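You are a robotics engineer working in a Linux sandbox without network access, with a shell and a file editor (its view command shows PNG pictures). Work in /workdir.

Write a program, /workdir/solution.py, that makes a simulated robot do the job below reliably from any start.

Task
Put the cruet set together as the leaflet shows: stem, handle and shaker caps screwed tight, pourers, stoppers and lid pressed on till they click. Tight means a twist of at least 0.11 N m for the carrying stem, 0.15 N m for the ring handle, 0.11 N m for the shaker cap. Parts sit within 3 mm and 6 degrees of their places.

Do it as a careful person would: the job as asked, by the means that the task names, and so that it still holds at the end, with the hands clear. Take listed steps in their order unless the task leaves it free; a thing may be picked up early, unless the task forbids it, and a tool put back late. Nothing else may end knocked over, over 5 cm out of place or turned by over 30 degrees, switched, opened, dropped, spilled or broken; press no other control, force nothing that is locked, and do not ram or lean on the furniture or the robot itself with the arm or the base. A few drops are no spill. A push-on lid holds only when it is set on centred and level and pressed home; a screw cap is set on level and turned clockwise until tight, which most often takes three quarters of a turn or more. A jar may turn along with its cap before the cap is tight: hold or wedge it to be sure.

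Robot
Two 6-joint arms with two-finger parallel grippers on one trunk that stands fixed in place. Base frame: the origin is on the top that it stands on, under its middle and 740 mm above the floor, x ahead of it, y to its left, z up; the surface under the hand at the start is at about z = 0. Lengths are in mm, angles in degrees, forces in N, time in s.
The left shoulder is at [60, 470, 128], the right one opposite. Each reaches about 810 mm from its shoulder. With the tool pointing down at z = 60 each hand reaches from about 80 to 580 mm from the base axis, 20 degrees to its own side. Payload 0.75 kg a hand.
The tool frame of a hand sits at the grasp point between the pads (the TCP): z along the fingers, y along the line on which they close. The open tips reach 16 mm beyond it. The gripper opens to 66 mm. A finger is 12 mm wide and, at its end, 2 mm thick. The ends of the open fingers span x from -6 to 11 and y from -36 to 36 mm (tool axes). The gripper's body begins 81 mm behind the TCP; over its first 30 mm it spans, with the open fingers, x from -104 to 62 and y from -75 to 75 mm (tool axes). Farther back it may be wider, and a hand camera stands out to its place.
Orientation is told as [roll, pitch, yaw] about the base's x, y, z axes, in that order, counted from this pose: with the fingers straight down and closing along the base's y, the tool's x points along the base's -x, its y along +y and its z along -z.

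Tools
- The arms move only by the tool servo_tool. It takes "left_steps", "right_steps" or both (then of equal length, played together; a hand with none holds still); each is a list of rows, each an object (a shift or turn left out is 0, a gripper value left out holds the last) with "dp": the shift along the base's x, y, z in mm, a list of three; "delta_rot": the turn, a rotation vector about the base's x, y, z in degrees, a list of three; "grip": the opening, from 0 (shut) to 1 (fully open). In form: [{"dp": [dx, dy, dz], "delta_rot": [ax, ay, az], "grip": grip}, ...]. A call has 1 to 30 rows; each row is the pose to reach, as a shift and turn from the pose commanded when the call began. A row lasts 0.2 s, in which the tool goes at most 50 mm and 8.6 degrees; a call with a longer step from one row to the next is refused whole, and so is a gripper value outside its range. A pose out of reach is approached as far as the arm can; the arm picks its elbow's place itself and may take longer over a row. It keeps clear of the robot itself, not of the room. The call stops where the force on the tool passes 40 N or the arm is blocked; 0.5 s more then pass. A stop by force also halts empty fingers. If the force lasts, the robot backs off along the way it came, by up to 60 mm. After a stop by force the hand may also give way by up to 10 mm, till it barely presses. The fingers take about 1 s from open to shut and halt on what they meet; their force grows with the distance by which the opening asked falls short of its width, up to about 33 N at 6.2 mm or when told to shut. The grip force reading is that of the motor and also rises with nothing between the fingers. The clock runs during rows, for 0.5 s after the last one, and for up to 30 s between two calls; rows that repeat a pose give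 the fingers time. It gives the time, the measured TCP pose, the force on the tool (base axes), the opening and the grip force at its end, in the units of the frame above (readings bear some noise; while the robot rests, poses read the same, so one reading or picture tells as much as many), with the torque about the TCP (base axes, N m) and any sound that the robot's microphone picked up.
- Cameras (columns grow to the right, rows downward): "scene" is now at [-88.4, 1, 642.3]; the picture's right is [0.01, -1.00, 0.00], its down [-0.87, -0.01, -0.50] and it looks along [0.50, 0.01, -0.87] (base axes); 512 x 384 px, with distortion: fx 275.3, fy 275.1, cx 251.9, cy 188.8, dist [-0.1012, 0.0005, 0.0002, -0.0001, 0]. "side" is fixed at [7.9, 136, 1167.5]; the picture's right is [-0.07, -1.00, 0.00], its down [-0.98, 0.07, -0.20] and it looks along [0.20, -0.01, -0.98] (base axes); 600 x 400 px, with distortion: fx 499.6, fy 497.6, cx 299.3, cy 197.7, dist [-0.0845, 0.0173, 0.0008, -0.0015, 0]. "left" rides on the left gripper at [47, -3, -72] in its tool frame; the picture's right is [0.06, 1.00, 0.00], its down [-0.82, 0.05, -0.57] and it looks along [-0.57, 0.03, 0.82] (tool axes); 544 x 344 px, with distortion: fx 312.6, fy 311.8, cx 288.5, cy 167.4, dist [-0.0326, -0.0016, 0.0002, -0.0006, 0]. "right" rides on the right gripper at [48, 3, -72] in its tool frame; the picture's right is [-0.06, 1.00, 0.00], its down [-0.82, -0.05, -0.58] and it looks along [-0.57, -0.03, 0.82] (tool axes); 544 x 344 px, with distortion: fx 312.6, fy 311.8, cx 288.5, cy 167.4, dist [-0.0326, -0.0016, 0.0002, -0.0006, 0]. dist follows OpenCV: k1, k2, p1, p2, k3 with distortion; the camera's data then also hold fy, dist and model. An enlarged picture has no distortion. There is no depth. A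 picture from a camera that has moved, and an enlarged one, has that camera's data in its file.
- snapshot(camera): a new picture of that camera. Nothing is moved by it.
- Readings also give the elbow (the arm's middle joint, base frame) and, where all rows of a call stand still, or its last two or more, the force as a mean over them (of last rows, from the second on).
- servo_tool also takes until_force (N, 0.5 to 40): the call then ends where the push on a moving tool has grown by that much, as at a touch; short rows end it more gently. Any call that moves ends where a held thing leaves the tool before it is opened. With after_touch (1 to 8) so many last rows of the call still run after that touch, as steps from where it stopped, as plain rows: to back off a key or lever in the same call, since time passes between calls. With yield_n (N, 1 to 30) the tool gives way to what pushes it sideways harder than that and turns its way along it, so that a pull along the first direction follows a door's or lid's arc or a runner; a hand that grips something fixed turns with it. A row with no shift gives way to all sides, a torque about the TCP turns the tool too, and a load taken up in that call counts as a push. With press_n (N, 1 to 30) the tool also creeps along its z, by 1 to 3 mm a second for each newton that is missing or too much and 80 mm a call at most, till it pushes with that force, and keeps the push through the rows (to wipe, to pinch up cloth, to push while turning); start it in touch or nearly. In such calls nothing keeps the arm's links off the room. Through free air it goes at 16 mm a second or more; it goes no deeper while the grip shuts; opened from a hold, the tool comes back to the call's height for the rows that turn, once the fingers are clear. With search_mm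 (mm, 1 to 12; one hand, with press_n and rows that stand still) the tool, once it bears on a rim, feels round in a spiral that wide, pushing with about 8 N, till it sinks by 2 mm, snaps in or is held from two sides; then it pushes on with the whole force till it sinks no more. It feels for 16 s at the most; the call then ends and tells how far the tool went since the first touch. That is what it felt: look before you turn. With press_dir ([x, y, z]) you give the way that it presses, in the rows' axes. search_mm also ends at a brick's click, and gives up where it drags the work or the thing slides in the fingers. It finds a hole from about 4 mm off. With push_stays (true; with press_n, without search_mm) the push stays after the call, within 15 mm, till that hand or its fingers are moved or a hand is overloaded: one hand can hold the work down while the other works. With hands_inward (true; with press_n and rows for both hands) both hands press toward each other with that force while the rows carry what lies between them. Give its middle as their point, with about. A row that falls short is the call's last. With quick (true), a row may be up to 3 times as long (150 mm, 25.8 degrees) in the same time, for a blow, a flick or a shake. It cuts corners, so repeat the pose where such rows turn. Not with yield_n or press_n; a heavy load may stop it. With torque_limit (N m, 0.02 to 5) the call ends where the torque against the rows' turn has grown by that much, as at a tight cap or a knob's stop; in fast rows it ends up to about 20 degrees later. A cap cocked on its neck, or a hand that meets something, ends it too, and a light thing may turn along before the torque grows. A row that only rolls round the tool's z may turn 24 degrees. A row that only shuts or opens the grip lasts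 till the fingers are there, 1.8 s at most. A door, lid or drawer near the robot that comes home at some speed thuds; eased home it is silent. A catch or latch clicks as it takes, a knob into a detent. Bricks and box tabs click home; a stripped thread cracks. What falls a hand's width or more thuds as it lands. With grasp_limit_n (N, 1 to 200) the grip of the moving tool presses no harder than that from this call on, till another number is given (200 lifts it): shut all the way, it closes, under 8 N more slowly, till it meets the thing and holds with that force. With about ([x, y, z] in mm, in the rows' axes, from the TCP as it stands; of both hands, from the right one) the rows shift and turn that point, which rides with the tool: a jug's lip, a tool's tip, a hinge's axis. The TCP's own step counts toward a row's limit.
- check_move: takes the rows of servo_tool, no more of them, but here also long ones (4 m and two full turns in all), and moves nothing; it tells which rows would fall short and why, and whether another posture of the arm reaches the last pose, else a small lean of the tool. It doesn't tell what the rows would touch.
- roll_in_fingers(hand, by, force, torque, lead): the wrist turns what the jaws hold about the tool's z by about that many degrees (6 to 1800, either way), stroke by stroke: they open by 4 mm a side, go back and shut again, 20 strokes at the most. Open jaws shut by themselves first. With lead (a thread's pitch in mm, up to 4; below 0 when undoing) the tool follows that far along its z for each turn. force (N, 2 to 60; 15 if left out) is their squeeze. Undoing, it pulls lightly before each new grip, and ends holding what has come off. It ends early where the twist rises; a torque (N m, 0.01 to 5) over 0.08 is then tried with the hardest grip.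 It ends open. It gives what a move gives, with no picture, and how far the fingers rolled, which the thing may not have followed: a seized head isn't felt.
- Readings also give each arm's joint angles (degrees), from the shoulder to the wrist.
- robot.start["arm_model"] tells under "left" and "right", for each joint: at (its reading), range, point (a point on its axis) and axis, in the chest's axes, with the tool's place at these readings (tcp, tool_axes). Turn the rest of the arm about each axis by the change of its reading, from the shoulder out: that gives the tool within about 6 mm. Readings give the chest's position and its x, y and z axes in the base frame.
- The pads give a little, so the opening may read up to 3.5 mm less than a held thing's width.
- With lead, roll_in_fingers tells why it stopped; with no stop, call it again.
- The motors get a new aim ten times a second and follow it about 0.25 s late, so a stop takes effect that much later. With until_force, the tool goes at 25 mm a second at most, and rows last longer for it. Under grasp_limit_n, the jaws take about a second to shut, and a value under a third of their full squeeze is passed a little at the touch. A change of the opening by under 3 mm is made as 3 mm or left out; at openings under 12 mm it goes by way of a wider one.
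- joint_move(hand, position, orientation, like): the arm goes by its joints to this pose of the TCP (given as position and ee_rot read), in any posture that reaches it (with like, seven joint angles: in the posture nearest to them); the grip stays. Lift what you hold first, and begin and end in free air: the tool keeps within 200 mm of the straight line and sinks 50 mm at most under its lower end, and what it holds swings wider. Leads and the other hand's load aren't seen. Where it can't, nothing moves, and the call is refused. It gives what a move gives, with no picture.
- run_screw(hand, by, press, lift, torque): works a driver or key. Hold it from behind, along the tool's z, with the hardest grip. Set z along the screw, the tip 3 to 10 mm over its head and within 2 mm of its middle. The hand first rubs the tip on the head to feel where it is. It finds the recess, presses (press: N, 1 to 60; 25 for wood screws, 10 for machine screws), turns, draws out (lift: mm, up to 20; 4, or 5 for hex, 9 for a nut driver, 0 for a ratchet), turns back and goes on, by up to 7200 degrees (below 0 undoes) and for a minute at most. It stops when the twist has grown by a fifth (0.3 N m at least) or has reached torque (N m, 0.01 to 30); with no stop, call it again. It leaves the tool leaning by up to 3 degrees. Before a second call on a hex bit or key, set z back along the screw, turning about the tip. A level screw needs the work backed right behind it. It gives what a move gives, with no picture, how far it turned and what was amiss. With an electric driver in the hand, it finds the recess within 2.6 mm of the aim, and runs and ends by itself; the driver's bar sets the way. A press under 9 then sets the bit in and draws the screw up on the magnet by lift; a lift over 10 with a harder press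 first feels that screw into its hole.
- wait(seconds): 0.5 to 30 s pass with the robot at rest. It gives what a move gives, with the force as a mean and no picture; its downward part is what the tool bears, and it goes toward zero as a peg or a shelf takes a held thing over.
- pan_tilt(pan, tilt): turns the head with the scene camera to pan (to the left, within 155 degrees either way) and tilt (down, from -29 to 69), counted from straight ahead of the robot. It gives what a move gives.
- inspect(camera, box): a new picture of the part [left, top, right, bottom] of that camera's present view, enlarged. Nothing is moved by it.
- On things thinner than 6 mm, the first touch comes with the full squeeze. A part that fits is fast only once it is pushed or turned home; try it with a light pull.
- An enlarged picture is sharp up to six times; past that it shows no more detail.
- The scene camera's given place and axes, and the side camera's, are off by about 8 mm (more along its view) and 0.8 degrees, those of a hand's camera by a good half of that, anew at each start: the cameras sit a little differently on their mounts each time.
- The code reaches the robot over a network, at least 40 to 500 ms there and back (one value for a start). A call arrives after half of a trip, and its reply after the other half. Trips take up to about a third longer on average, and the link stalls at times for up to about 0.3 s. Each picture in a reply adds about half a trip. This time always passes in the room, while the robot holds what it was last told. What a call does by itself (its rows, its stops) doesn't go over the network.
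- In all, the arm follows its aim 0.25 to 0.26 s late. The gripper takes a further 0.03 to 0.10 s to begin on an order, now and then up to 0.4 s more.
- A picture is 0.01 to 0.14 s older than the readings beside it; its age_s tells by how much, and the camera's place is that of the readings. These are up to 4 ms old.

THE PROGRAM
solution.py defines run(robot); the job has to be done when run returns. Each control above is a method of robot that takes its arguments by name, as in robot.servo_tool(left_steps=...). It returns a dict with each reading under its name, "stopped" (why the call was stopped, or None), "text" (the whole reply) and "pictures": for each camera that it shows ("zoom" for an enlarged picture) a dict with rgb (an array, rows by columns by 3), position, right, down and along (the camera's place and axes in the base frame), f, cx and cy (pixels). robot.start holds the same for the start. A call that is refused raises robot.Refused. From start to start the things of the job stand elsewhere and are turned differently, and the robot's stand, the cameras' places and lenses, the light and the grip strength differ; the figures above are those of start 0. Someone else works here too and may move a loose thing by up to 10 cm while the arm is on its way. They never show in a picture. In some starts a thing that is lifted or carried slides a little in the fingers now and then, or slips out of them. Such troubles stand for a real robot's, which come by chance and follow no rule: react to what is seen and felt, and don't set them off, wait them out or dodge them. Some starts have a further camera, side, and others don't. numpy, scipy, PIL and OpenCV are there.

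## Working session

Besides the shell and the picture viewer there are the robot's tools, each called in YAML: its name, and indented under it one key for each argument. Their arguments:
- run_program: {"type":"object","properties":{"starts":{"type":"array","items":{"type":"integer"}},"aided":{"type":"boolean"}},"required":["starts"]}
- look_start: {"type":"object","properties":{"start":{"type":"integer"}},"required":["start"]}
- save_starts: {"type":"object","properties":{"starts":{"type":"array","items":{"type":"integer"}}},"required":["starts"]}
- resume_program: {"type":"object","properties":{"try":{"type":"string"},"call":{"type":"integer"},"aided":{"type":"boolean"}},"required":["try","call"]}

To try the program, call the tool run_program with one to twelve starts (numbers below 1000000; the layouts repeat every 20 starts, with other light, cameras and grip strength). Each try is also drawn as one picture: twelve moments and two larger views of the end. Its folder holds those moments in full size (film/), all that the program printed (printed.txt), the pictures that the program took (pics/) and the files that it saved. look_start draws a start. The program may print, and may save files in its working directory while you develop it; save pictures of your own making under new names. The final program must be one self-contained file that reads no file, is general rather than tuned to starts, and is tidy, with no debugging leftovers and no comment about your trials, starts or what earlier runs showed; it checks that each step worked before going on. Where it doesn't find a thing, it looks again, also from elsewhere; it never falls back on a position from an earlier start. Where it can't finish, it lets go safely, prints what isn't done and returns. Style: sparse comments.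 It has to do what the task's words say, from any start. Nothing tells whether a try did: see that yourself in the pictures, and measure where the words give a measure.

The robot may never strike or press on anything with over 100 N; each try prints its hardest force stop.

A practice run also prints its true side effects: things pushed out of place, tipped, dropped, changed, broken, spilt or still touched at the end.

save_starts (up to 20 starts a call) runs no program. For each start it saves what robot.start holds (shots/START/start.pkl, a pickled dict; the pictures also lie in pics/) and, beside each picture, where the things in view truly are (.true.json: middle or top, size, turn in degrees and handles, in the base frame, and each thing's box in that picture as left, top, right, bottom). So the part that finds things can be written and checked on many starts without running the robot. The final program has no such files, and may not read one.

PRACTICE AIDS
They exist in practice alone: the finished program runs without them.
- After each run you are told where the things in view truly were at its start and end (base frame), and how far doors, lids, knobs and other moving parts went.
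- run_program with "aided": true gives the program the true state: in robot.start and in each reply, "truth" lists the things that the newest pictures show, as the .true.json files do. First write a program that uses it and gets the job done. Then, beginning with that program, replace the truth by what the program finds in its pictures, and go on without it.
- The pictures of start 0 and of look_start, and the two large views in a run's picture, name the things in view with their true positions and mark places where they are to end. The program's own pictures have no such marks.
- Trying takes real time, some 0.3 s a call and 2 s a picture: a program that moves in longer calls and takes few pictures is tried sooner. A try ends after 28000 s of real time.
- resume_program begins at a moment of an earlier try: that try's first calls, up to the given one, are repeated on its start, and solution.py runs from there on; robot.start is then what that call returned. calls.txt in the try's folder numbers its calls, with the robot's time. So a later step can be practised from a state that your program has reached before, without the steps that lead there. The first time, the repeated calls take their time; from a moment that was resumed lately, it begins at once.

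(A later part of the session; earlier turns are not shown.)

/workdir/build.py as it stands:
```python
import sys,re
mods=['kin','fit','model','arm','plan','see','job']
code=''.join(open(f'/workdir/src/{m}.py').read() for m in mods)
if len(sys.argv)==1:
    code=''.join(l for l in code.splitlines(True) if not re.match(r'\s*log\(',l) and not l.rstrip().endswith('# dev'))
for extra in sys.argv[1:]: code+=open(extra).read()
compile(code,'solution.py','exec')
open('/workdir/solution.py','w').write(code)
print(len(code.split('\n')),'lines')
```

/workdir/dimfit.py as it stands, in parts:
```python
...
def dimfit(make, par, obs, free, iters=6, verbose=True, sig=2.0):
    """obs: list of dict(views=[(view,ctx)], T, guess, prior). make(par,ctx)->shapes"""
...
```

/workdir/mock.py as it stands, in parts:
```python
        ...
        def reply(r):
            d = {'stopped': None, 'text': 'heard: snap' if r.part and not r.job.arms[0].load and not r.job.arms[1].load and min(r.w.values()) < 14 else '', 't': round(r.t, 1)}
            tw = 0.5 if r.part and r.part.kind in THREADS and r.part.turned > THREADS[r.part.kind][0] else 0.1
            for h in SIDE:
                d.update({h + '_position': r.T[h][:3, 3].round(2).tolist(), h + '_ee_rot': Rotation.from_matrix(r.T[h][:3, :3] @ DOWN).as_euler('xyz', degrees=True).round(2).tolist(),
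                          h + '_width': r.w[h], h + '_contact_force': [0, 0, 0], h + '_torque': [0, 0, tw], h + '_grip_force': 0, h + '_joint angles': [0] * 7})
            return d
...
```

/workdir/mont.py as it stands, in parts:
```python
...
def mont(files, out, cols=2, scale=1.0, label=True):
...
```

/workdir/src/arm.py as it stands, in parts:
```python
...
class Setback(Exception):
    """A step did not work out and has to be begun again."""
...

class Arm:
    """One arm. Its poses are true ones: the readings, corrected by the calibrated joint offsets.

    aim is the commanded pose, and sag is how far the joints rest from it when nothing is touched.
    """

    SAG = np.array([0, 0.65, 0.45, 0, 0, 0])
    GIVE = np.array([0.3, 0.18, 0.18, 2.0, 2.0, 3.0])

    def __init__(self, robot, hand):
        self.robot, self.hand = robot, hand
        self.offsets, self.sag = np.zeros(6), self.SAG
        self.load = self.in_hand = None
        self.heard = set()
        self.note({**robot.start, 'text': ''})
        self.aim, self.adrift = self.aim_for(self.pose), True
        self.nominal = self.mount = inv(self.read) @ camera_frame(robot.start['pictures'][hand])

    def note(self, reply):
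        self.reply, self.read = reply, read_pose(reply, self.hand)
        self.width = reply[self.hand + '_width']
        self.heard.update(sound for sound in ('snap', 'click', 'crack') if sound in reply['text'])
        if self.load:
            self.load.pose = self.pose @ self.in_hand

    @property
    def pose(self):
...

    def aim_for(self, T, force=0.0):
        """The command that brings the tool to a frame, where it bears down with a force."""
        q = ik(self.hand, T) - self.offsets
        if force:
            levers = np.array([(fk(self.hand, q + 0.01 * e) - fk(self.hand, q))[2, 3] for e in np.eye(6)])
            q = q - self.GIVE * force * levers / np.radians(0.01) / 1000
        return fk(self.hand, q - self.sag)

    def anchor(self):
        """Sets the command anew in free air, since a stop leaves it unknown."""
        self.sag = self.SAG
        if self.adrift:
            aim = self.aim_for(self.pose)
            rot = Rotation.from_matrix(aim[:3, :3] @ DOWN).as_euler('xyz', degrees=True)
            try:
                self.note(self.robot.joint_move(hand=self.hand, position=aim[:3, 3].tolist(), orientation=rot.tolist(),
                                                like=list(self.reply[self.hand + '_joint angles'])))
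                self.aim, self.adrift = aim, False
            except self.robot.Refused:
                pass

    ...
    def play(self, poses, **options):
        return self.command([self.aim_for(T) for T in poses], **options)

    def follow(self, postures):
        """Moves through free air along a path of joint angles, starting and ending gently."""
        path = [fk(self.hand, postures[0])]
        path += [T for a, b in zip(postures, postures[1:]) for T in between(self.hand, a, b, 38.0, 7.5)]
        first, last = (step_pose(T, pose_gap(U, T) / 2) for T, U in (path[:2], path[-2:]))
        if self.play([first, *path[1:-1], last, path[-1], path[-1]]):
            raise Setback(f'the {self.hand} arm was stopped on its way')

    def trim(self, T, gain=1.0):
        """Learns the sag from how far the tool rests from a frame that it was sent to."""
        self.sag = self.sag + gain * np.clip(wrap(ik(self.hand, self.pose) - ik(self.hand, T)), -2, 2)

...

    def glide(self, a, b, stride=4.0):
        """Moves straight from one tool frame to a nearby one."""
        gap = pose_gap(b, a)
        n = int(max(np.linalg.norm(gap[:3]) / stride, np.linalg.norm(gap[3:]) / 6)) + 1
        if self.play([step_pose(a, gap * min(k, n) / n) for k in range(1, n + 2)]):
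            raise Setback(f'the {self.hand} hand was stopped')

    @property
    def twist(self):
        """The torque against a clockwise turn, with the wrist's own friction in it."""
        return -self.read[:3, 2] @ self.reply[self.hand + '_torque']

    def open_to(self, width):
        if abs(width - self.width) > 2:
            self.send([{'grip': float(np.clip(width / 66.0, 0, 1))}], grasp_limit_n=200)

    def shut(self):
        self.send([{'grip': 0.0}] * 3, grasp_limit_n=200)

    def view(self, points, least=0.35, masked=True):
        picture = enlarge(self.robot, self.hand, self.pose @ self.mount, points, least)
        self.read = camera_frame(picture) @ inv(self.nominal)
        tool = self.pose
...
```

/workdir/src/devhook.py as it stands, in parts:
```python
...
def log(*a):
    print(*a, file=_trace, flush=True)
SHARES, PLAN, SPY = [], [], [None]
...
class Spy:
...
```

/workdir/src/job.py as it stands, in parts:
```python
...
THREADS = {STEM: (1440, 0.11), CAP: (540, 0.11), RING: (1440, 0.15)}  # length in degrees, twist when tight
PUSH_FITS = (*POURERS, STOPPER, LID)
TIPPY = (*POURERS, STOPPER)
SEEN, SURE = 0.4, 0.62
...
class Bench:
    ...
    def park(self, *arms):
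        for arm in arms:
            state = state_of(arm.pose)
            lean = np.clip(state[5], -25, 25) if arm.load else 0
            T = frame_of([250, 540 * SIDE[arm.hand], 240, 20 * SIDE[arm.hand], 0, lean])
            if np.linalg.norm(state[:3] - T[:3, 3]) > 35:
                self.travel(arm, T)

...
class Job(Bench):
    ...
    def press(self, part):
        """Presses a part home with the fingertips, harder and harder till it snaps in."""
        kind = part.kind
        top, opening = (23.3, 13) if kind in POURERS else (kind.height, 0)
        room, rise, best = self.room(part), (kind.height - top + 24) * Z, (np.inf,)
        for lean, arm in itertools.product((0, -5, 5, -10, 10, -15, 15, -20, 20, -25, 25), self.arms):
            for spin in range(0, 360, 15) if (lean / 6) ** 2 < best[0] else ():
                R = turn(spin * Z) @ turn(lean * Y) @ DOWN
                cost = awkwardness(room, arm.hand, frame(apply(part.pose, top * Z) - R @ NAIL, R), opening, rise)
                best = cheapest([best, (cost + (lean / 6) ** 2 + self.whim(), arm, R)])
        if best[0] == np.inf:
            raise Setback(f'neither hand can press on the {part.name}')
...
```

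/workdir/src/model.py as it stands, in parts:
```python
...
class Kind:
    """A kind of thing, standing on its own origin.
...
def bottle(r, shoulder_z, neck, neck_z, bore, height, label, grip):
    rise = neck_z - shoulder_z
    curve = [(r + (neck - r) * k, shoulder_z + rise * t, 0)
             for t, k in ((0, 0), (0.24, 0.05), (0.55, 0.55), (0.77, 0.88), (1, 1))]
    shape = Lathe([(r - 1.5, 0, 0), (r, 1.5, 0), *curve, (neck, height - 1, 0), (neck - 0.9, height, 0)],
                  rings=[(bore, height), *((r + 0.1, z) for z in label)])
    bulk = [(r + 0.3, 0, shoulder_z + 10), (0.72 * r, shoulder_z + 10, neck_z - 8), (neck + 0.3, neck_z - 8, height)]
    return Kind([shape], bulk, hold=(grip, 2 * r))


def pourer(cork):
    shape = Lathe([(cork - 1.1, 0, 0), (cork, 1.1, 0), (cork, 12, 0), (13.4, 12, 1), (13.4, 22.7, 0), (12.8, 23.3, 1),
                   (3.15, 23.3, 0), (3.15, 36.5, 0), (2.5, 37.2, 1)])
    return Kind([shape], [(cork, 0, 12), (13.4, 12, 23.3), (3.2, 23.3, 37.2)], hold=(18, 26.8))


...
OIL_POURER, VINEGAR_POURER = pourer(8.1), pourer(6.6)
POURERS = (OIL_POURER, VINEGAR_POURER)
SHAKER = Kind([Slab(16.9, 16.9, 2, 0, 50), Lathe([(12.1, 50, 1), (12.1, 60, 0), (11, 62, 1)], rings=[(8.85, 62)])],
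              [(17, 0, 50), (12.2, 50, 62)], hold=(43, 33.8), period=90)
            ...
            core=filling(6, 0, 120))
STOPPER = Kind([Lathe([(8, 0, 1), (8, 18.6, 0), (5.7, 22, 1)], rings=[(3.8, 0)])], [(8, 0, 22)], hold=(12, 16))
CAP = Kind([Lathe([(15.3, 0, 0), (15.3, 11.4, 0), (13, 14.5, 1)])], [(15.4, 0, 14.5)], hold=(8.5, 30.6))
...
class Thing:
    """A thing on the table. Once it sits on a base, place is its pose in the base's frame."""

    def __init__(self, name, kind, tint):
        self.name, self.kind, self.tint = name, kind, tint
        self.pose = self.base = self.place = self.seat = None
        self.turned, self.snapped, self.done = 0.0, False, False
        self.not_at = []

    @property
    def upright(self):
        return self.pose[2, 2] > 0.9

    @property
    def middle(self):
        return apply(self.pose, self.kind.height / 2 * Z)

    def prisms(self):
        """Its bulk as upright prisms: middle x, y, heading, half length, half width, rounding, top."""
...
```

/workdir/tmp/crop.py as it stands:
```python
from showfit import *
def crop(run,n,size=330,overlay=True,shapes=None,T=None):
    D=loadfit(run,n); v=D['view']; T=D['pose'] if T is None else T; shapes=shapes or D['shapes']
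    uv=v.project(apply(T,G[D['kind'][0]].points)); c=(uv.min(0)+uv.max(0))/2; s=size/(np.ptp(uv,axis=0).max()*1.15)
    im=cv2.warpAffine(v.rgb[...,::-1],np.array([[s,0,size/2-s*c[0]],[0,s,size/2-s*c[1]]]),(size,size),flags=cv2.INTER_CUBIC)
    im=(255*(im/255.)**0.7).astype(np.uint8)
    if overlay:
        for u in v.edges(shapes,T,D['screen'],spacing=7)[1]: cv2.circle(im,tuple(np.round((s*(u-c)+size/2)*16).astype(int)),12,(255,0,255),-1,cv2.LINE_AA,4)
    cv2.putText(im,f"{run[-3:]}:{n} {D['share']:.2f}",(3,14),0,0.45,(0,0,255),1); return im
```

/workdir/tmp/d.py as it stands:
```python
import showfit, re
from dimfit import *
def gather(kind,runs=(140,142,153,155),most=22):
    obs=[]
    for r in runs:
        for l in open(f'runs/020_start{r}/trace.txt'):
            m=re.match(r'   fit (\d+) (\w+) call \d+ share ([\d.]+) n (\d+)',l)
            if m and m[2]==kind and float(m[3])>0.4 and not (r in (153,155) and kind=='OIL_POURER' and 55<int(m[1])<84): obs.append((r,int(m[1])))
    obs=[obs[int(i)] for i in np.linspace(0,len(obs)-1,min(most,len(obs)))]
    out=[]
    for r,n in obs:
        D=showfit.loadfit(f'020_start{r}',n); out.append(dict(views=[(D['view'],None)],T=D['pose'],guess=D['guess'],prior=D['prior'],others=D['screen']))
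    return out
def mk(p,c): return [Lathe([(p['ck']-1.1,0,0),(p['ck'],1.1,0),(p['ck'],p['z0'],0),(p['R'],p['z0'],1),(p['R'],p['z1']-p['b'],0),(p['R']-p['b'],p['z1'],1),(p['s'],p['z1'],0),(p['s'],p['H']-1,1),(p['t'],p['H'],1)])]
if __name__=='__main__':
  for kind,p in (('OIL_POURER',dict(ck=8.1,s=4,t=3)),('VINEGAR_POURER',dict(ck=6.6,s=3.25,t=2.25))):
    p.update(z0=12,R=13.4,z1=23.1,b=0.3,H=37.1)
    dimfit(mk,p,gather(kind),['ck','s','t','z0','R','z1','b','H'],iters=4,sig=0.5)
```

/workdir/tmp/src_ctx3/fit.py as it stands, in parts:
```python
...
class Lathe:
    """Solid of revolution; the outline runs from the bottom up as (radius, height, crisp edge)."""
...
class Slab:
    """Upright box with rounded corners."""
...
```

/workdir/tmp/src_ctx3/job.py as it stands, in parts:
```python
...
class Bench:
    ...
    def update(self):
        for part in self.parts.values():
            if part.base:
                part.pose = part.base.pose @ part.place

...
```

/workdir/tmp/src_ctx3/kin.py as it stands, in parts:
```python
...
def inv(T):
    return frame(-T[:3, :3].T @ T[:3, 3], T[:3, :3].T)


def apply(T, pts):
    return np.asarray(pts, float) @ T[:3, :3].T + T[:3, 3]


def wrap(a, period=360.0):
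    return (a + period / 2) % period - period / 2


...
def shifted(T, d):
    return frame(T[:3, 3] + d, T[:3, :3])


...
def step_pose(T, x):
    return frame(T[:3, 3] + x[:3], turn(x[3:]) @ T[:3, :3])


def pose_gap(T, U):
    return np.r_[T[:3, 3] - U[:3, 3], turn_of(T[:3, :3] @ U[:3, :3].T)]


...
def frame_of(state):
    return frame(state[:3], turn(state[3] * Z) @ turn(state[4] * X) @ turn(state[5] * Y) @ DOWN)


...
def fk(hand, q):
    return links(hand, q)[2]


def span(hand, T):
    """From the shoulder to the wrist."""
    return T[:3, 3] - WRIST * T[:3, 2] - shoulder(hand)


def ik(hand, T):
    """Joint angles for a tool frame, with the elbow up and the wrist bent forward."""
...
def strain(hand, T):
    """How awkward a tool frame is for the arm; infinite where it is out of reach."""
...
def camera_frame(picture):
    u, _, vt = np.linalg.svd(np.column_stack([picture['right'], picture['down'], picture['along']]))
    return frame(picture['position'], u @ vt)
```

```bash
cd /workdir && cat > tmp/c.py <<'EOF'
exec(open('tmp/crop.py').read())
L=[(142,60),(155,92),(142,83),(140,75),(142,178),(142,182),(142,211),(142,223),(153,14),(155,22),(153,44),(140,42)]
mont([crop(f'020_start{a}',b,300) for a,b in L],'tmp/a.png',4,1.0)
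EOF
python3 - < tmp/c.py; grep -n -B12 -A6 "fit 23 " runs/020_start155/trace.txt | cut -c1-200 | grep -v "stroke"
```

```text
176-#124 t=294.5 servo_tool left n=5 [[-2.7, 1.1, -0.0], [-0.0, -0.0, -0.0]]  -> p=[313.7, 25.7, 93.5] r=[-0.3, -2.4, 89.6] F=[7.6, -11.7, 1.4] M=[0.09, -0.02, -0.02] w=24.9 g=0.1 
177-#125 t=296.5 servo_tool left n=5 [[-2.4, 0.1, 7.2], [-0.6, -0.4, -0.1]]  -> p=[311.3, 26.2, 100.2] r=[-0.8, -1.9, 89.7] F=[4.2, -7.2, -1.0] M=[-0.07, 0.0, 0.06] w=24.9 g=0.0 
178-#126 t=298.4 servo_tool left n=3 [0.0]  -> p=[311.7, 26.8, 100.6] r=[-0.9, -2.1, 89.7] F=[2.5, -3.1, -0.3] M=[-0.05, -0.01, 0.07] w=14.8 g=28.1 
179-#127 t=302.4 servo_tool left n=14 [[1.0, -1.3, -3.3], [3.0, 0.9, -99.9]] {'torque_limit': 0.3} -> p=[310.8, 26.7, 100.3] r=[2.2, -0.5, -10.1] F=[-5.4, 9.7, 0.7] M=[-0.21, -0.14, 0.06] w=14.8 g=27.
181-#128 t=306.2 servo_tool left n=14 [[-2.0, -1.1, -0.3], [2.6, 1.0, -100.0]] {'torque_limit': 0.3} -> p=[307.4, 25.0, 100.1] r=[-0.3, 2.2, -110.0] F=[-2.1, 1.8, 0.1] M=[-0.23, -0.06, 0.09] w=14.8 g=
183-#129 t=310.1 servo_tool left n=14 [[-0.8, 2.2, -0.3], [2.6, 1.0, -100.0]] {'torque_limit': 0.3} -> p=[306.3, 27.2, 100.0] r=[-2.4, -0.8, 149.9] F=[3.8, -7.6, 6.1] M=[0.15, 0.1, 0.12] w=14.8 g=27.7
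185-#130 t=311.7 servo_tool left n=1 [0.4]  -> p=[307.3, 25.4, 99.9] r=[-2.1, -0.3, 149.5] F=[3.4, -6.2, 1.1] M=[0.09, 0.0, 0.07] w=24.6 g=0.0 
186-#131 t=316.8 servo_tool left n=20 [[4.8, -2.6, -4.2], [-3.6, -1.7, 150.1]]  -> p=[308.7, 23.3, 98.9] r=[1.6, 1.8, -61.3] F=[-6.6, 11.1, -2.5] M=[-0.06, -0.07, -0.07] w=24.6 g=0.0 
187-#132 t=321.6 servo_tool left n=19 [[-0.7, 2.8, -0.0], [-3.4, -2.1, 149.9]]  -> p=[310.6, 24.0, 95.4] r=[-0.4, -2.2, 88.9] F=[3.6, -6.9, -0.1] M=[-0.12, -0.01, -0.04] w=24.6 g=0.0 
188:   fit 23 STEM call 133 share 0.32 n 127 moved [-1.8  1.8 -0.2 -0.2  0.7  0.1] at [316.1  26.2  36.3]
189-SETBACK the stem is not where it was seen
190-#134 t=325.4 servo_tool left n=9 [[-2.0, -1.2, 64.2], [0.4, 0.4, -0.1]]  -> p=[310.3, 25.6, 154.1] r=[0.2, -3.4, 89.5] F=[-3.7, 5.5, -3.6] M=[-0.04, -0.08, 0.06] w=24.6 g=0.1 
191-#135 t=334.9 servo_tool left n=27 [[-63.1, 517.4, 72.6], [0.4, 2.9, -70.2]]  -> p=[248.1, 539.7, 242.9] r=[1.4, 0.9, 19.2] F=[5.6, 0.2, 5.1] M=[-0.03, 0.08, 0.09] w=24.6 g=0.1 
192-   survey block 0.89
193-   survey tray 0.93
194-   survey tray 0.96
```

View /workdir/tmp/a.png

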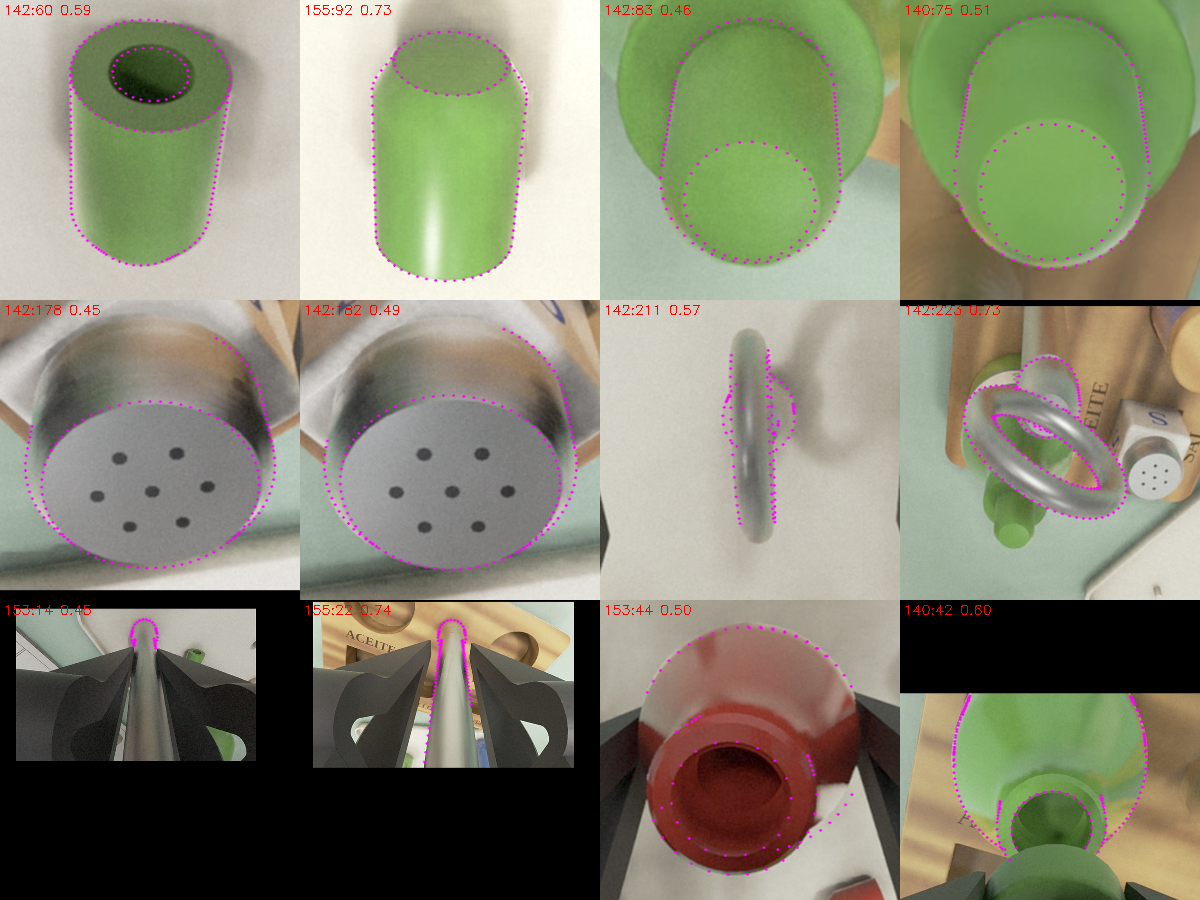

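```bash
cd /workdir && cat > tmp/d2.py <<'EOF'
src=open('tmp/d.py').read().split("if __name__")[0]; exec(src)
def bot(p,c):
    r,sz,neck,nz,H=p['r'],p['sz'],p['neck'],p['nz'],p['H']; rise=nz-sz
    curve=[(r+(neck-r)*k,sz+rise*t,0) for t,k in ((0,0),(0.24,p['k1']),(0.55,p['k2']),(0.77,0.88),(1,1))]
    return [Lathe([(r-1.5,0,0),(r,1.5,0),*curve,(neck,H-1,0),(p['top'],H,p['cr'])],rings=[(p['bore'],H),(r+0.1,p['l0']),(r+0.1,p['l1'])])]
for cr in (0,1):
  for kind,p in (('OIL',dict(r=27.25,sz=59.3,neck=12.3,nz=92.4,bore=9,H=105,l0=44,l1=59.2,top=11.4)),('VINEGAR',dict(r=24.25,sz=50.3,neck=10.75,nz=79.5,bore=7.5,H=92,l0=31,l1=46.4,top=9.85))):
    p.update(k1=.05,k2=.55,cr=cr)
    dimfit(bot,p,gather(kind,most=26),['r','sz','neck','bore','top','l0','l1'],iters=4,sig=0.7)
def cap(p,c): return [Lathe([(p['R'],0,0),(p['R'],p['z'],0),(p['t'],p['H'],1)])]
dimfit(cap,dict(R=15.3,z=11.4,t=13,H=14.5),gather('CAP'),['R','z','t','H'],iters=4,sig=0.7)
def st(p,c): return [Lathe([(p['R'],0,1),(p['R'],p['z'],0),(p['t'],p['H'],1)])]
dimfit(st,dict(R=8,z=18.6,t=5.7,H=22),gather('STOPPER',most=40),['R','z','t','H'],iters=4,sig=0.7)
def sh(p,c): return [Slab(p['h'],p['h'],p['c'],0,p['b']),Lathe([(p['n'],p['b'],1),(p['n'],p['H']-2,0),(p['t'],p['H'],1)],rings=[(p['i'],p['H'])])]
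dimfit(sh,dict(h=16.9,c=2,b=50,n=12.1,t=11,i=8.85,H=62),gather('SHAKER',most=20),['h','b','n','t','i','H'],iters=4,sig=0.7)
EOF
time python3 - < tmp/d2.py
```

```text
share 0.74 r=27.42(0.02) sz=59.33(0.05) neck=12.35(0.02) bore=9.03(0.02) top=11.32(0.05) l0=44.06(0.31) l1=59.28(0.05)
share 0.69 r=24.50(0.06) sz=49.06(0.14) neck=10.89(0.03) bore=7.59(0.03) top=9.81(0.06) l0=31.11(0.22) l1=47.14(0.22)
share 0.73 r=27.50(0.03) sz=59.28(0.06) neck=12.41(0.02) bore=9.08(0.02) top=11.43(0.02) l0=43.99(0.32) l1=59.33(0.05)
share 0.68 r=24.49(0.06) sz=49.00(0.14) neck=10.93(0.03) bore=7.64(0.03) top=9.98(0.03) l0=31.10(0.20) l1=47.18(0.20)
share 0.80 R=14.93(0.04) z=11.97(0.05) t=12.94(0.03) H=14.57(0.05)
share 0.83 R=8.01(0.03) z=18.15(0.08) t=6.04(0.02) H=21.40(0.07)
share 0.72 h=16.92(0.05) b=49.38(0.22) n=12.08(0.04) t=11.06(0.04) i=8.94(0.03) H=61.65(0.23)
real	0m15.091s
user	0m14.951s
sys	0m0.175s
```

```bash
cd /workdir && cp -r src tmp/src_ctx4 && python3 - <<'EOF'
import re
def sub(path, old, new, count=1):
    s=open(path).read(); assert s.count(old)>=1, (path, old[:60]); open(path,'w').write(s.replace(old,new,count))
def between(path, start, end, new):
    s=open(path).read(); a=s.index(start); b=s.index(end,a); open(path,'w').write(s[:a]+new+s[b:])
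M='src/model.py'
sub(M,"(neck - 0.9, height, 0)]","(neck - 1, height, 1)]")
between(M,"def pourer(cork):","POURERS = ",'''def pourer(cork, spout):
    shape = Lathe([(cork - 1.1, 0, 0), (cork, 1.1, 0), (cork, 12.1, 0), (13.45, 12.1, 1), (13.45, 22.9, 0),
                   (13.2, 23.1, 1), (spout, 23.1, 0), (spout, 36.3, 1), (spout - 1, 37.3, 1)])
    return Kind([shape], [(cork, 0, 12.1), (13.4, 12.1, 23.1), (spout, 23.1, 37.3)], hold=(18, 26.8))


def stopper(bore):
    return Kind([Lathe([(8, 0, 1), (8, 18.3, 0), (6, 21.6, 1)], rings=[(bore, 0)])], [(8, 0, 21.6)], hold=(12, 16))


OIL = bottle(27.45, 59.3, 12.4, 92.4, 9.05, 105, (44, 59.3), 42)
VINEGAR = bottle(24.45, 49.2, 10.9, 79.5, 7.6, 92, (31, 47.1), 38)
''')
between(M,"POURERS = ","SHAKER = ",'''POURERS = OIL_POURER, VINEGAR_POURER = pourer(8.1, 4.0), pourer(6.6, 3.25)
STOPPERS = OIL_STOPPER, VINEGAR_STOPPER = stopper(4.4), stopper(3.7)
''')
between(M,"STOPPER = Kind([Lathe","LID = ",'''CAP = Kind([Lathe([(15, 0, 0), (15, 12, 0), (13, 14.6, 1)])], [(15.1, 0, 14.6)], hold=(8.5, 30))
''')
A='src/arm.py'
between(A,"class Arm:","    def note(self",'''class Arm:
    """One arm. Its poses are true ones: the readings, corrected by the calibrated joint offsets.

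    The joints sag under the arm's weight and lag in friction, and the commanded pose, aim, allows for both:
    drive tells from -1 to 1 which way each joint is being moved, and trim is the sag learnt on the spot.
    """

    GIVE = np.array([0.3, 0.18, 0.18, 2.0, 2.0, 3.0])  # degrees for each N m

    def __init__(self, robot, hand):
        self.robot, self.hand = robot, hand
        self.offsets, self.drive, self.trim = np.zeros((3, 6))
        self.load = self.in_hand = None
        self.heard = set()
        self.note({**robot.start, 'text': ''})
        self.aim, self.adrift = self.aim_for(self.pose), True
        self.nominal = self.mount = inv(self.read) @ camera_frame(robot.start['pictures'][hand])

''')
sub(A,"""        self.width = reply[self.hand + '_width']
""","""        self.width, self.joints = reply[self.hand + '_width'], ik(self.hand, self.read)
""")
between(A,"    def aim_for(self","        if self.adrift:",'''    def aim_for(self, T, force=0.0):
        """The next command on a path: it brings the tool to a frame, where it bears down with a force."""
        q, reach = ik(self.hand, T) - self.offsets, np.linalg.norm(span(self.hand, T)[:2])
        if force:
            levers = np.array([(fk(self.hand, q + 0.01 * e) - fk(self.hand, q))[2, 3] for e in np.eye(6)])
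            q = q - self.GIVE * force * levers / np.radians(0.01) / 1000
        self.drive, self.joints = np.clip(self.drive + (q - self.joints) / 0.04, -1, 1), q
        sag, lag = [0, 0.0023 * reach, 0.57, 0, 0, 0], [0.23, 0.0012 * reach, 0.35, 0.11, 0.06, 0.25]
        return fk(self.hand, q - self.trim - sag + self.drive * lag)

    def anchor(self):
        """Sets the command anew in free air, since a stop leaves it unknown."""
''')
sub(A,"""        path = [fk(self.hand, postures[0])]
""","""        path, self.trim = [fk(self.hand, postures[0])], np.zeros(6)
""")
between(A,"    def trim(self","    @property\n    def twist",'''    def glide(self, a, b, stride=4.0):
        """Moves straight from one tool frame to a nearby one."""
        gap = pose_gap(b, a)
        n = int(max(np.linalg.norm(gap[:3]) / stride, np.linalg.norm(gap[3:]) / 6)) + 1
        if self.play([step_pose(a, gap * min(k, n) / n) for k in range(1, n + 2)]):
            raise Setback(f'the {self.hand} hand was stopped')

    def settle(self, T, point, gaps=(), way=Z, within=0.7):
        """Brings a point of the tool to where it lies at T, by way of halts at gaps before it; returns the miss."""
        here = self.pose
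        for k, gap in enumerate((*gaps, 0, 0, 0, 0)):
            goal = shifted(T, gap * way)
            self.glide(here, goal, stride=4 + gap / 4 + np.linalg.norm((goal - here)[:3, 3]) / 8)
            here, miss = goal, apply(self.pose, point) - apply(goal, point)
            log('   settle', k, gap, miss)
            if not gap and np.linalg.norm(miss * [1, 1, 0.5]) < within * (1 + 0.25 * (k - len(gaps))):
                break
            error = wrap(ik(self.hand, self.pose) - ik(self.hand, goal))
            self.trim = np.clip(self.trim + (0.5 if k else 0.85) * error, -1.2, 1.2)
        return miss

''')
EOF
cat > exp/f2.py <<'EOF'
def run(robot):
    robot = SPY[0] = Spy(robot)
    job = Job(robot); rng = np.random.default_rng(3)
    job.park(*job.arms)
    arm = job.arms[0]; P = np.array([0, 0, 35.])
    for p, state in enumerate(([200, -40, 200, -75, 0, -8], [330, 220, 215, 30, 0, 10], [400, 40, 200, 110, 0, 15], [300, 60, 260, 70, 0, 68], [240, 60, 200, 170, 0, 10])):
        T0 = frame_of(state); log('POSTURE', p, ik('left', T0), strain('left', shifted(T0, 24 * Z)))
        if strain('left', shifted(T0, 24 * Z)) > 20: continue
        for k in range(6):
            if k % 3 == 0: arm.follow([ik('left', arm.pose), ik('left', shifted(T0, np.r_[rng.normal(0, 30, 2), 0] * [1, 0, 0] + [0, 80, 60])), ik('left', shifted(T0, 24 * Z))])
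            T = shifted(T0, np.r_[rng.normal(0, 1.5, 2), 0]); n = robot.n
            m = arm.settle(shifted(T, 4 * Z), P, (9, 4) if k % 3 == 0 else (4,))
            arm.glide(shifted(T, 4 * Z), shifted(T, -1 * Z), stride=3)
            log('PECK', p, k, robot.n - n, m, apply(arm.pose, P) - apply(shifted(T, -1 * Z), P))
            arm.glide(shifted(T, -1 * Z), shifted(T, 14 * Z), stride=5)
            log('LIFT', apply(arm.pose, P) - apply(shifted(T, 14 * Z), P))
EOF
sed -i 's/STOPPER, .green., .oil pourer., 23.3, 37.2/OIL_STOPPER, '"'green', 'oil pourer'"', 23.1, 37.3/; s/STOPPER, .red., .vinegar pourer., 23.3, 37.2/VINEGAR_STOPPER, '"'red', 'vinegar pourer'"', 23.1, 37.3/; s/(\*POURERS, STOPPER, LID)/(*POURERS, *STOPPERS, LID)/; s/(\*POURERS, STOPPER)/(*POURERS, *STOPPERS)/; s/(23.3, 13)/(23.1, 13)/' src/job.py; python3 build.py src/devhook.py exp/f2.py
```

```text
1881 lines
```

run_program:
  starts: [0,2]

```text
start 0: the program ran to its end; ended at 246 s after 187 calls; force stops 0; side effects: none; picture: runs/022_start0/film.png
truly, at the start (base frame, mm): cruet block middle [259.0, -60.0, 23.0], turned 4.0 degrees; oil cruet middle [357.0, 249.0, 57.0], turned -87.0 degrees; vinegar cruet middle [376.0, -329.0, 50.0], turned -82.0 degrees; salt shaker middle [197.0, 257.0, 35.0], turned -87.0 degrees; pepper shaker middle [220.0, -367.0, 35.0], turned -82.0 degrees; toothpick pot middle [203.0, 135.0, 39.0], turned -87.0 degrees; carrying stem middle [377.0, 145.0, 69.0], turned -87.0 degrees; ring handle middle [377.0, -228.0, 34.0], turned -82.0 degrees; oil pourer middle [277.0, 260.0, 24.0], turned -87.0 degrees; oil stopper middle [280.0, 200.0, 15.0], turned -87.0 degrees; vinegar pourer middle [277.0, -315.0, 17.0], turned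 -122.0 degrees; vinegar stopper middle [320.0, -310.0, 12.0], turned 105.0 degrees; shaker cap middle [200.0, 197.0, 11.0], turned -87.0 degrees; shaker cap middle [212.0, -308.0, 11.0], turned -82.0 degrees; toothpick lid middle [203.0, -247.0, 14.0], turned -82.0 degrees; parts tray middle [285.0, 201.0, 9.0], turned -87.0 degrees
truly, at the end (base frame, mm): cruet block middle [259.0, -60.0, 23.0], turned 4.0 degrees; oil cruet middle [357.0, 249.0, 57.0], turned -87.0 degrees; vinegar cruet middle [376.0, -329.0, 50.0], turned -82.0 degrees; salt shaker middle [197.0, 257.0, 35.0], turned -87.0 degrees; pepper shaker middle [220.0, -367.0, 35.0], turned -82.0 degrees; toothpick pot middle [203.0, 135.0, 39.0], turned -87.0 degrees; carrying stem middle [377.0, 145.0, 69.0], turned -87.0 degrees; ring handle middle [377.0, -228.0, 34.0], turned -82.0 degrees; oil pourer middle [277.0, 260.0, 24.0], turned -87.0 degrees; oil stopper middle [280.0, 200.0, 15.0], turned -87.0 degrees; vinegar pourer middle [277.0, -315.0, 17.0], turned -122.0 degrees; vinegar stopper middle [320.0, -310.0, 12.0], turned 105.0 degrees; shaker cap middle [200.0, 197.0, 11.0], turned -87.0 degrees; shaker cap middle [212.0, -308.0, 11.0], turned -82.0 degrees; toothpick lid middle [203.0, -247.0, 14.0], turned -82.0 degrees; parts tray middle [285.0, 201.0, 9.0], turned -87.0 degrees

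start 2: the program ran to its end; ended at 288 s after 167 calls; force stops 0; side effects: none; picture: runs/022_start2/film.png
truly, at the start (base frame, mm): cruet block middle [350.0, -39.0, 23.0], turned -152.0 degrees; oil cruet middle [466.0, 252.0, 57.0], turned -91.0 degrees; vinegar cruet middle [455.0, -345.0, 50.0], turned -90.0 degrees; salt shaker middle [306.0, 269.0, 35.0], turned -91.0 degrees; pepper shaker middle [295.0, -360.0, 35.0], turned -90.0 degrees; toothpick pot middle [305.0, 147.0, 39.0], turned -91.0 degrees; carrying stem middle [480.0, 147.0, 69.0], turned -91.0 degrees; ring handle middle [470.0, -245.0, 34.0], turned -90.0 degrees; oil pourer middle [361.0, 276.0, 17.0], turned -141.0 degrees; oil stopper middle [420.0, 181.0, 12.0], turned 107.0 degrees; vinegar pourer middle [375.0, -360.0, 24.0], turned -90.0 degrees; vinegar stopper middle [427.0, -278.0, 12.0], turned 34.0 degrees; shaker cap middle [306.0, 209.0, 11.0], turned -91.0 degrees; shaker cap middle [295.0, -300.0, 11.0], turned -90.0 degrees; toothpick lid middle [295.0, -238.0, 14.0], turned -90.0 degrees; parts tray middle [391.0, 208.0, 9.0], turned -91.0 degrees
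truly, at the end (base frame, mm): cruet block middle [350.0, -39.0, 23.0], turned -152.0 degrees; oil cruet middle [466.0, 252.0, 57.0], turned -91.0 degrees; vinegar cruet middle [455.0, -345.0, 50.0], turned -90.0 degrees; salt shaker middle [306.0, 269.0, 35.0], turned -91.0 degrees; pepper shaker middle [295.0, -360.0, 35.0], turned -90.0 degrees; toothpick pot middle [305.0, 147.0, 39.0], turned -91.0 degrees; carrying stem middle [480.0, 147.0, 69.0], turned -91.0 degrees; ring handle middle [470.0, -245.0, 34.0], turned -90.0 degrees; oil pourer middle [361.0, 276.0, 17.0], turned -141.0 degrees; oil stopper middle [420.0, 181.0, 12.0], turned 107.0 degrees; vinegar pourer middle [375.0, -360.0, 24.0], turned -90.0 degrees; vinegar stopper middle [427.0, -278.0, 12.0], turned 34.0 degrees; shaker cap middle [306.0, 209.0, 11.0], turned -91.0 degrees; shaker cap middle [295.0, -300.0, 11.0], turned -90.0 degrees; toothpick lid middle [295.0, -238.0, 14.0], turned -90.0 degrees; parts tray middle [391.0, 208.0, 9.0], turned -91.0 degrees
```

```bash
cd /workdir && for s in 0 2; do grep -E "POSTURE|PECK|LIFT" runs/022_start$s/trace.txt | awk '/POSTURE/{print; next} /PECK/{printf "%s ", $0; next} {print}'; done | cut -c1-120
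```

```text
POSTURE 0 [74.6 30.5 51.5  0.1 90.  -0.4] 1.056391243289427
PECK 0 0 7 [ 0.2  0.6 -2.6] [ 2.   0.3 -0.2] LIFT [0.6 0.4 2.2]
PECK 0 1 3 [-0.1 -0.1 -0.9] [-0.1 -0.1  0.5] LIFT [-0.2  1.6  0.9]
PECK 0 2 6 [-0.   0.8  1.6] [ 0.3 -0.7  2.2] LIFT [0.5 0.7 1.1]
PECK 0 3 4 [0.2 0.3 0.2] [0.1 0.5 1.2] LIFT [ 0.2  2.3 -0.7]
PECK 0 4 6 [-0.9 -0.4 -0.5] [ 0.8  0.3 -0.7] LIFT [-0.4  0.7  0.4]
PECK 0 5 4 [-0.7 -0.4 -0.1] [-0.1  0.3 -0.1] LIFT [0.  0.7 0.7]
POSTURE 1 [37.8  3.8 88.4  9.3 91.6 67.7] 0.0
PECK 1 0 4 [-0.1  0.4 -0.5] [-0.1  0.3 -1.2] LIFT [-1.1  1.2 -2.2]
PECK 1 1 5 [ 0.6 -0.1  0.2] [0.5 0.2 0.6] LIFT [ 0.3 -0.2 -1.2]
PECK 1 2 3 [0.1 0.3 1.1] [0.6 0.2 1.2] LIFT [-0.5  0.1 -0.8]
PECK 1 3 4 [ 0.5  0.2 -0.6] [ 0.1 -0.4 -0.9] LIFT [-0.9 -0.1 -0.1]
PECK 1 4 3 [-0.4 -0.3  0.1] [-0.4  0.  -0.8] LIFT [-0.7  1.  -1.6]
PECK 1 5 5 [ 0.1  0.4 -1.3] [ 0.1  0.8 -0.7] LIFT [-0.2  1.6 -1.8]
POSTURE 2 [ 49.8  29.9  53.5   5.2  82.5 159.8] 1.8156129270991936
PECK 2 0 7 [0.9 0.3 1.3] [ 0.6  0.3 -3. ] LIFT [ 0.1  0.3 -1.7]
PECK 2 1 4 [-0.3  0.2 -0.6] [1.1 0.  0.8] LIFT [-1.3  0.6  4.3]
PECK 2 2 4 [ 0.3  0.2 -0.8] [ 0.3 -0.2  2. ] LIFT [ 1.1 -1.  -1.7]
PECK 2 3 5 [ 0.4 -0.4 -1.1] [-1.1 -0.9 -0.4] LIFT [-0.8  0.8  2.3]
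PECK 2 4 5 [ 0.2 -0.1  1.5] [ 0.8 -0.6  3.1] LIFT [-0.   0.   0.7]
PECK 2 5 5 [ 0.4  0.3 -0.3] [ 0.4 -0.3  3.9] LIFT [ 0.  -0.4  0.6]
POSTURE 3 [37.9  7.  99.2 72.4 67.8 80.8] 0.0
PECK 3 0 5 [-0.   0.1 -0.2] [ 0.   0.1 -0.3] LIFT [ 0.2 -0.3 -4.3]
PECK 3 1 4 [-0.2 -0.3  0. ] [0.4 0.5 0.6] LIFT [ 0.7  1.1 -1.9]
PECK 3 2 4 [-0.5 -0.6 -0.4] [-1.7  0.5 -2.5] LIFT [-0.2  0.1 -3.7]
PECK 3 3 6 [ 0.3 -0.3 -0.5] [-0.2 -0.1  0.9] LIFT [ 0.1 -0.2 -3. ]
PECK 3 4 6 [ 0.3  0.3 -0.9] [-0.2 -0.5  1.4] LIFT [ 0.6 -0.1 -2.2]
PECK 3 5 4 [ 0.5  0.3 -1.3] [0.4 0.3 2. ] LIFT [ 0.6 -0.1 -1.8]
POSTURE 4 [  70.1   13.8   77.9   -8.7   83.4 -119.2] 0.039417812344865945
PECK 4 0 4 [-0.5 -0.2 -0. ] [-0.5  0.1 -0.8] LIFT [-1.   0.7 -2.8]
PECK 4 1 4 [-0.4 -0.7  0.1] [ 0.3 -1.   0.8] LIFT [-0.2 -0.1 -2.5]
PECK 4 2 3 [-0.2  0.5 -0.6] [-0.6  0.6 -0.2] LIFT [ 0.6  0.9 -1.7]
PECK 4 3 7 [-0.2 -0.6 -0.8] [-0.3  0.5  0.7] LIFT [-0.5  0.9 -1.7]
PECK 4 4 5 [-0.9  0.3 -0.3] [ 0.6 -0.1 -0.1] LIFT [-0.4  0.  -1.2]
PECK 4 5 6 [-0.9 -0.6  1. ] [-0.5 -1.3  2.2] LIFT [-0.5  0.4 -0.6]
POSTURE 0 [74.6 30.5 51.5  0.1 90.  -0.4] 1.056391243289427
PECK 0 0 4 [ 0.4  0.4 -0.4] [-0.8 -0.1  1.2] LIFT [-0.1  0.6  1.4]
PECK 0 1 3 [ 0.3 -0.2  0.2] [ 0.4 -0.5  1.8] LIFT [-0.7  0.2  1.3]
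PECK 0 2 3 [-0.6  0.1 -0.5] [-0.4  0.1 -0.6] LIFT [-0.6  0.8 -0.4]
PECK 0 3 4 [-0.3  0.3  0.1] [-0.2  0.2 -0.4] LIFT [-0.3  1.6 -0.5]
PECK 0 4 4 [-0.5 -0.2 -0.7] [-0.5 -0.4 -0.3] LIFT [-1.6  1.3  0. ]
PECK 0 5 4 [0.2 0.3 1.3] [ 0.2 -0.1  2.5] LIFT [-0.9  0.7  2.8]
POSTURE 1 [37.8  3.8 88.4  9.3 91.6 67.7] 0.0
PECK 1 0 4 [-0.5 -0.2  0.3] [-0.6 -0.3 -0.2] LIFT [-1.5  1.2 -2.8]
PECK 1 1 6 [ 0.2 -0.7  0.2] [ 0.3 -0.9  2.3] LIFT [-0.8  0.3 -1. ]
PECK 1 2 5 [-0.7 -0.7 -0.2] [-0.  -0.4 -0.4] LIFT [-0.1  0.5 -0.4]
PECK 1 3 4 [ 0.2 -0.2  0. ] [ 0.6  0.3 -0.2] LIFT [-0.6  0.7 -1.2]
PECK 1 4 4 [-0.3 -0.6 -0.1] [-0.4 -0.5 -0.4] LIFT [-1.   0.9 -2.2]
PECK 1 5 4 [-0.6 -0.6  0.1] [-0.6 -0.6  1.4] LIFT [-1.1 -0.1 -1.4]
POSTURE 2 [ 49.8  29.9  53.5   5.2  82.5 159.8] 1.8156129270991936
PECK 2 0 4 [ 0.3  0.5 -0. ] [0.1 0.6 0.1] LIFT [-1.8  1.5  0.5]
PECK 2 1 3 [-0.6  0.1  0.1] [-0.4  0.2  1.4] LIFT [-0.9  0.6  0.2]
PECK 2 2 4 [-0.8  0.2 -0.2] [ 0.3 -0.3  0.9] LIFT [-1.   0.3 -1.8]
PECK 2 3 5 [-0.2 -0.2 -1.5] [-0.1 -0.1 -0.4] LIFT [-1.1  0.5 -0.5]
PECK 2 4 5 [ 0.5 -0.4  0.2] [ 0.2 -1.   1.1] LIFT [-0.7 -0.3  1.2]
PECK 2 5 4 [0.6 0.  0.2] [-0.2  0.4  2.9] LIFT [-0.6  0.8  1.2]
POSTURE 3 [37.9  7.  99.2 72.4 67.8 80.8] 0.0
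PECK 3 0 4 [ 0.2 -0.4  0.4] [ 0.4 -0.6 -0.1] LIFT [-0.7  0.1 -3.9]
PECK 3 1 3 [ 0.1 -0.4 -0.3] [ 0.2  0.3 -0.4] LIFT [-0.3  0.2 -3.9]
PECK 3 2 3 [-0.4  0.  -0.3] [-1.   0.   0.3] LIFT [-0.7  0.2 -3.6]
PECK 3 3 4 [ 0.4  0.3 -0.9] [-0.2 -0.1 -0.3] LIFT [-0.8  0.3 -3.7]
PECK 3 4 4 [-0.7 -0.2  0.1] [-0.6 -0.1  1.9] LIFT [-0.9  0.6 -1.7]
PECK 3 5 3 [-0.1 -0.2  0. ] [0.6 0.2 0.6] LIFT [-0.3  0.  -3.7]
POSTURE 4 [  70.1   13.8   77.9   -8.7   83.4 -119.2] 0.039417812344865945
PECK 4 0 7 [-0.4  0.3 -0.7] [ 0.2 -0.7  2.4] LIFT [-0.9 -0.3 -2. ]
PECK 4 1 3 [-0.   0.1  0.1] [ 0.1 -0.4 -0.4] LIFT [-0.7  1.1 -4.3]
PECK 4 2 6 [-0.5 -0.4 -0.6] [-0.1 -0.3  2.3] LIFT [-1.   1.3 -1.9]
PECK 4 3 4 [ 0.5  0.2 -0.7] [-0.1  0.6 -0. ] LIFT [-0.2  0.7 -3.1]
PECK 4 4 3 [0.5 0.3 0.6] [0.4 1.2 0.5] LIFT [-0.6  1.3 -4.4]
PECK 4 5 4 [-0.1 -0.5 -0.2] [-0.6 -0.2 -1.6] LIFT [ 0.3  1.5 -3.8]
```

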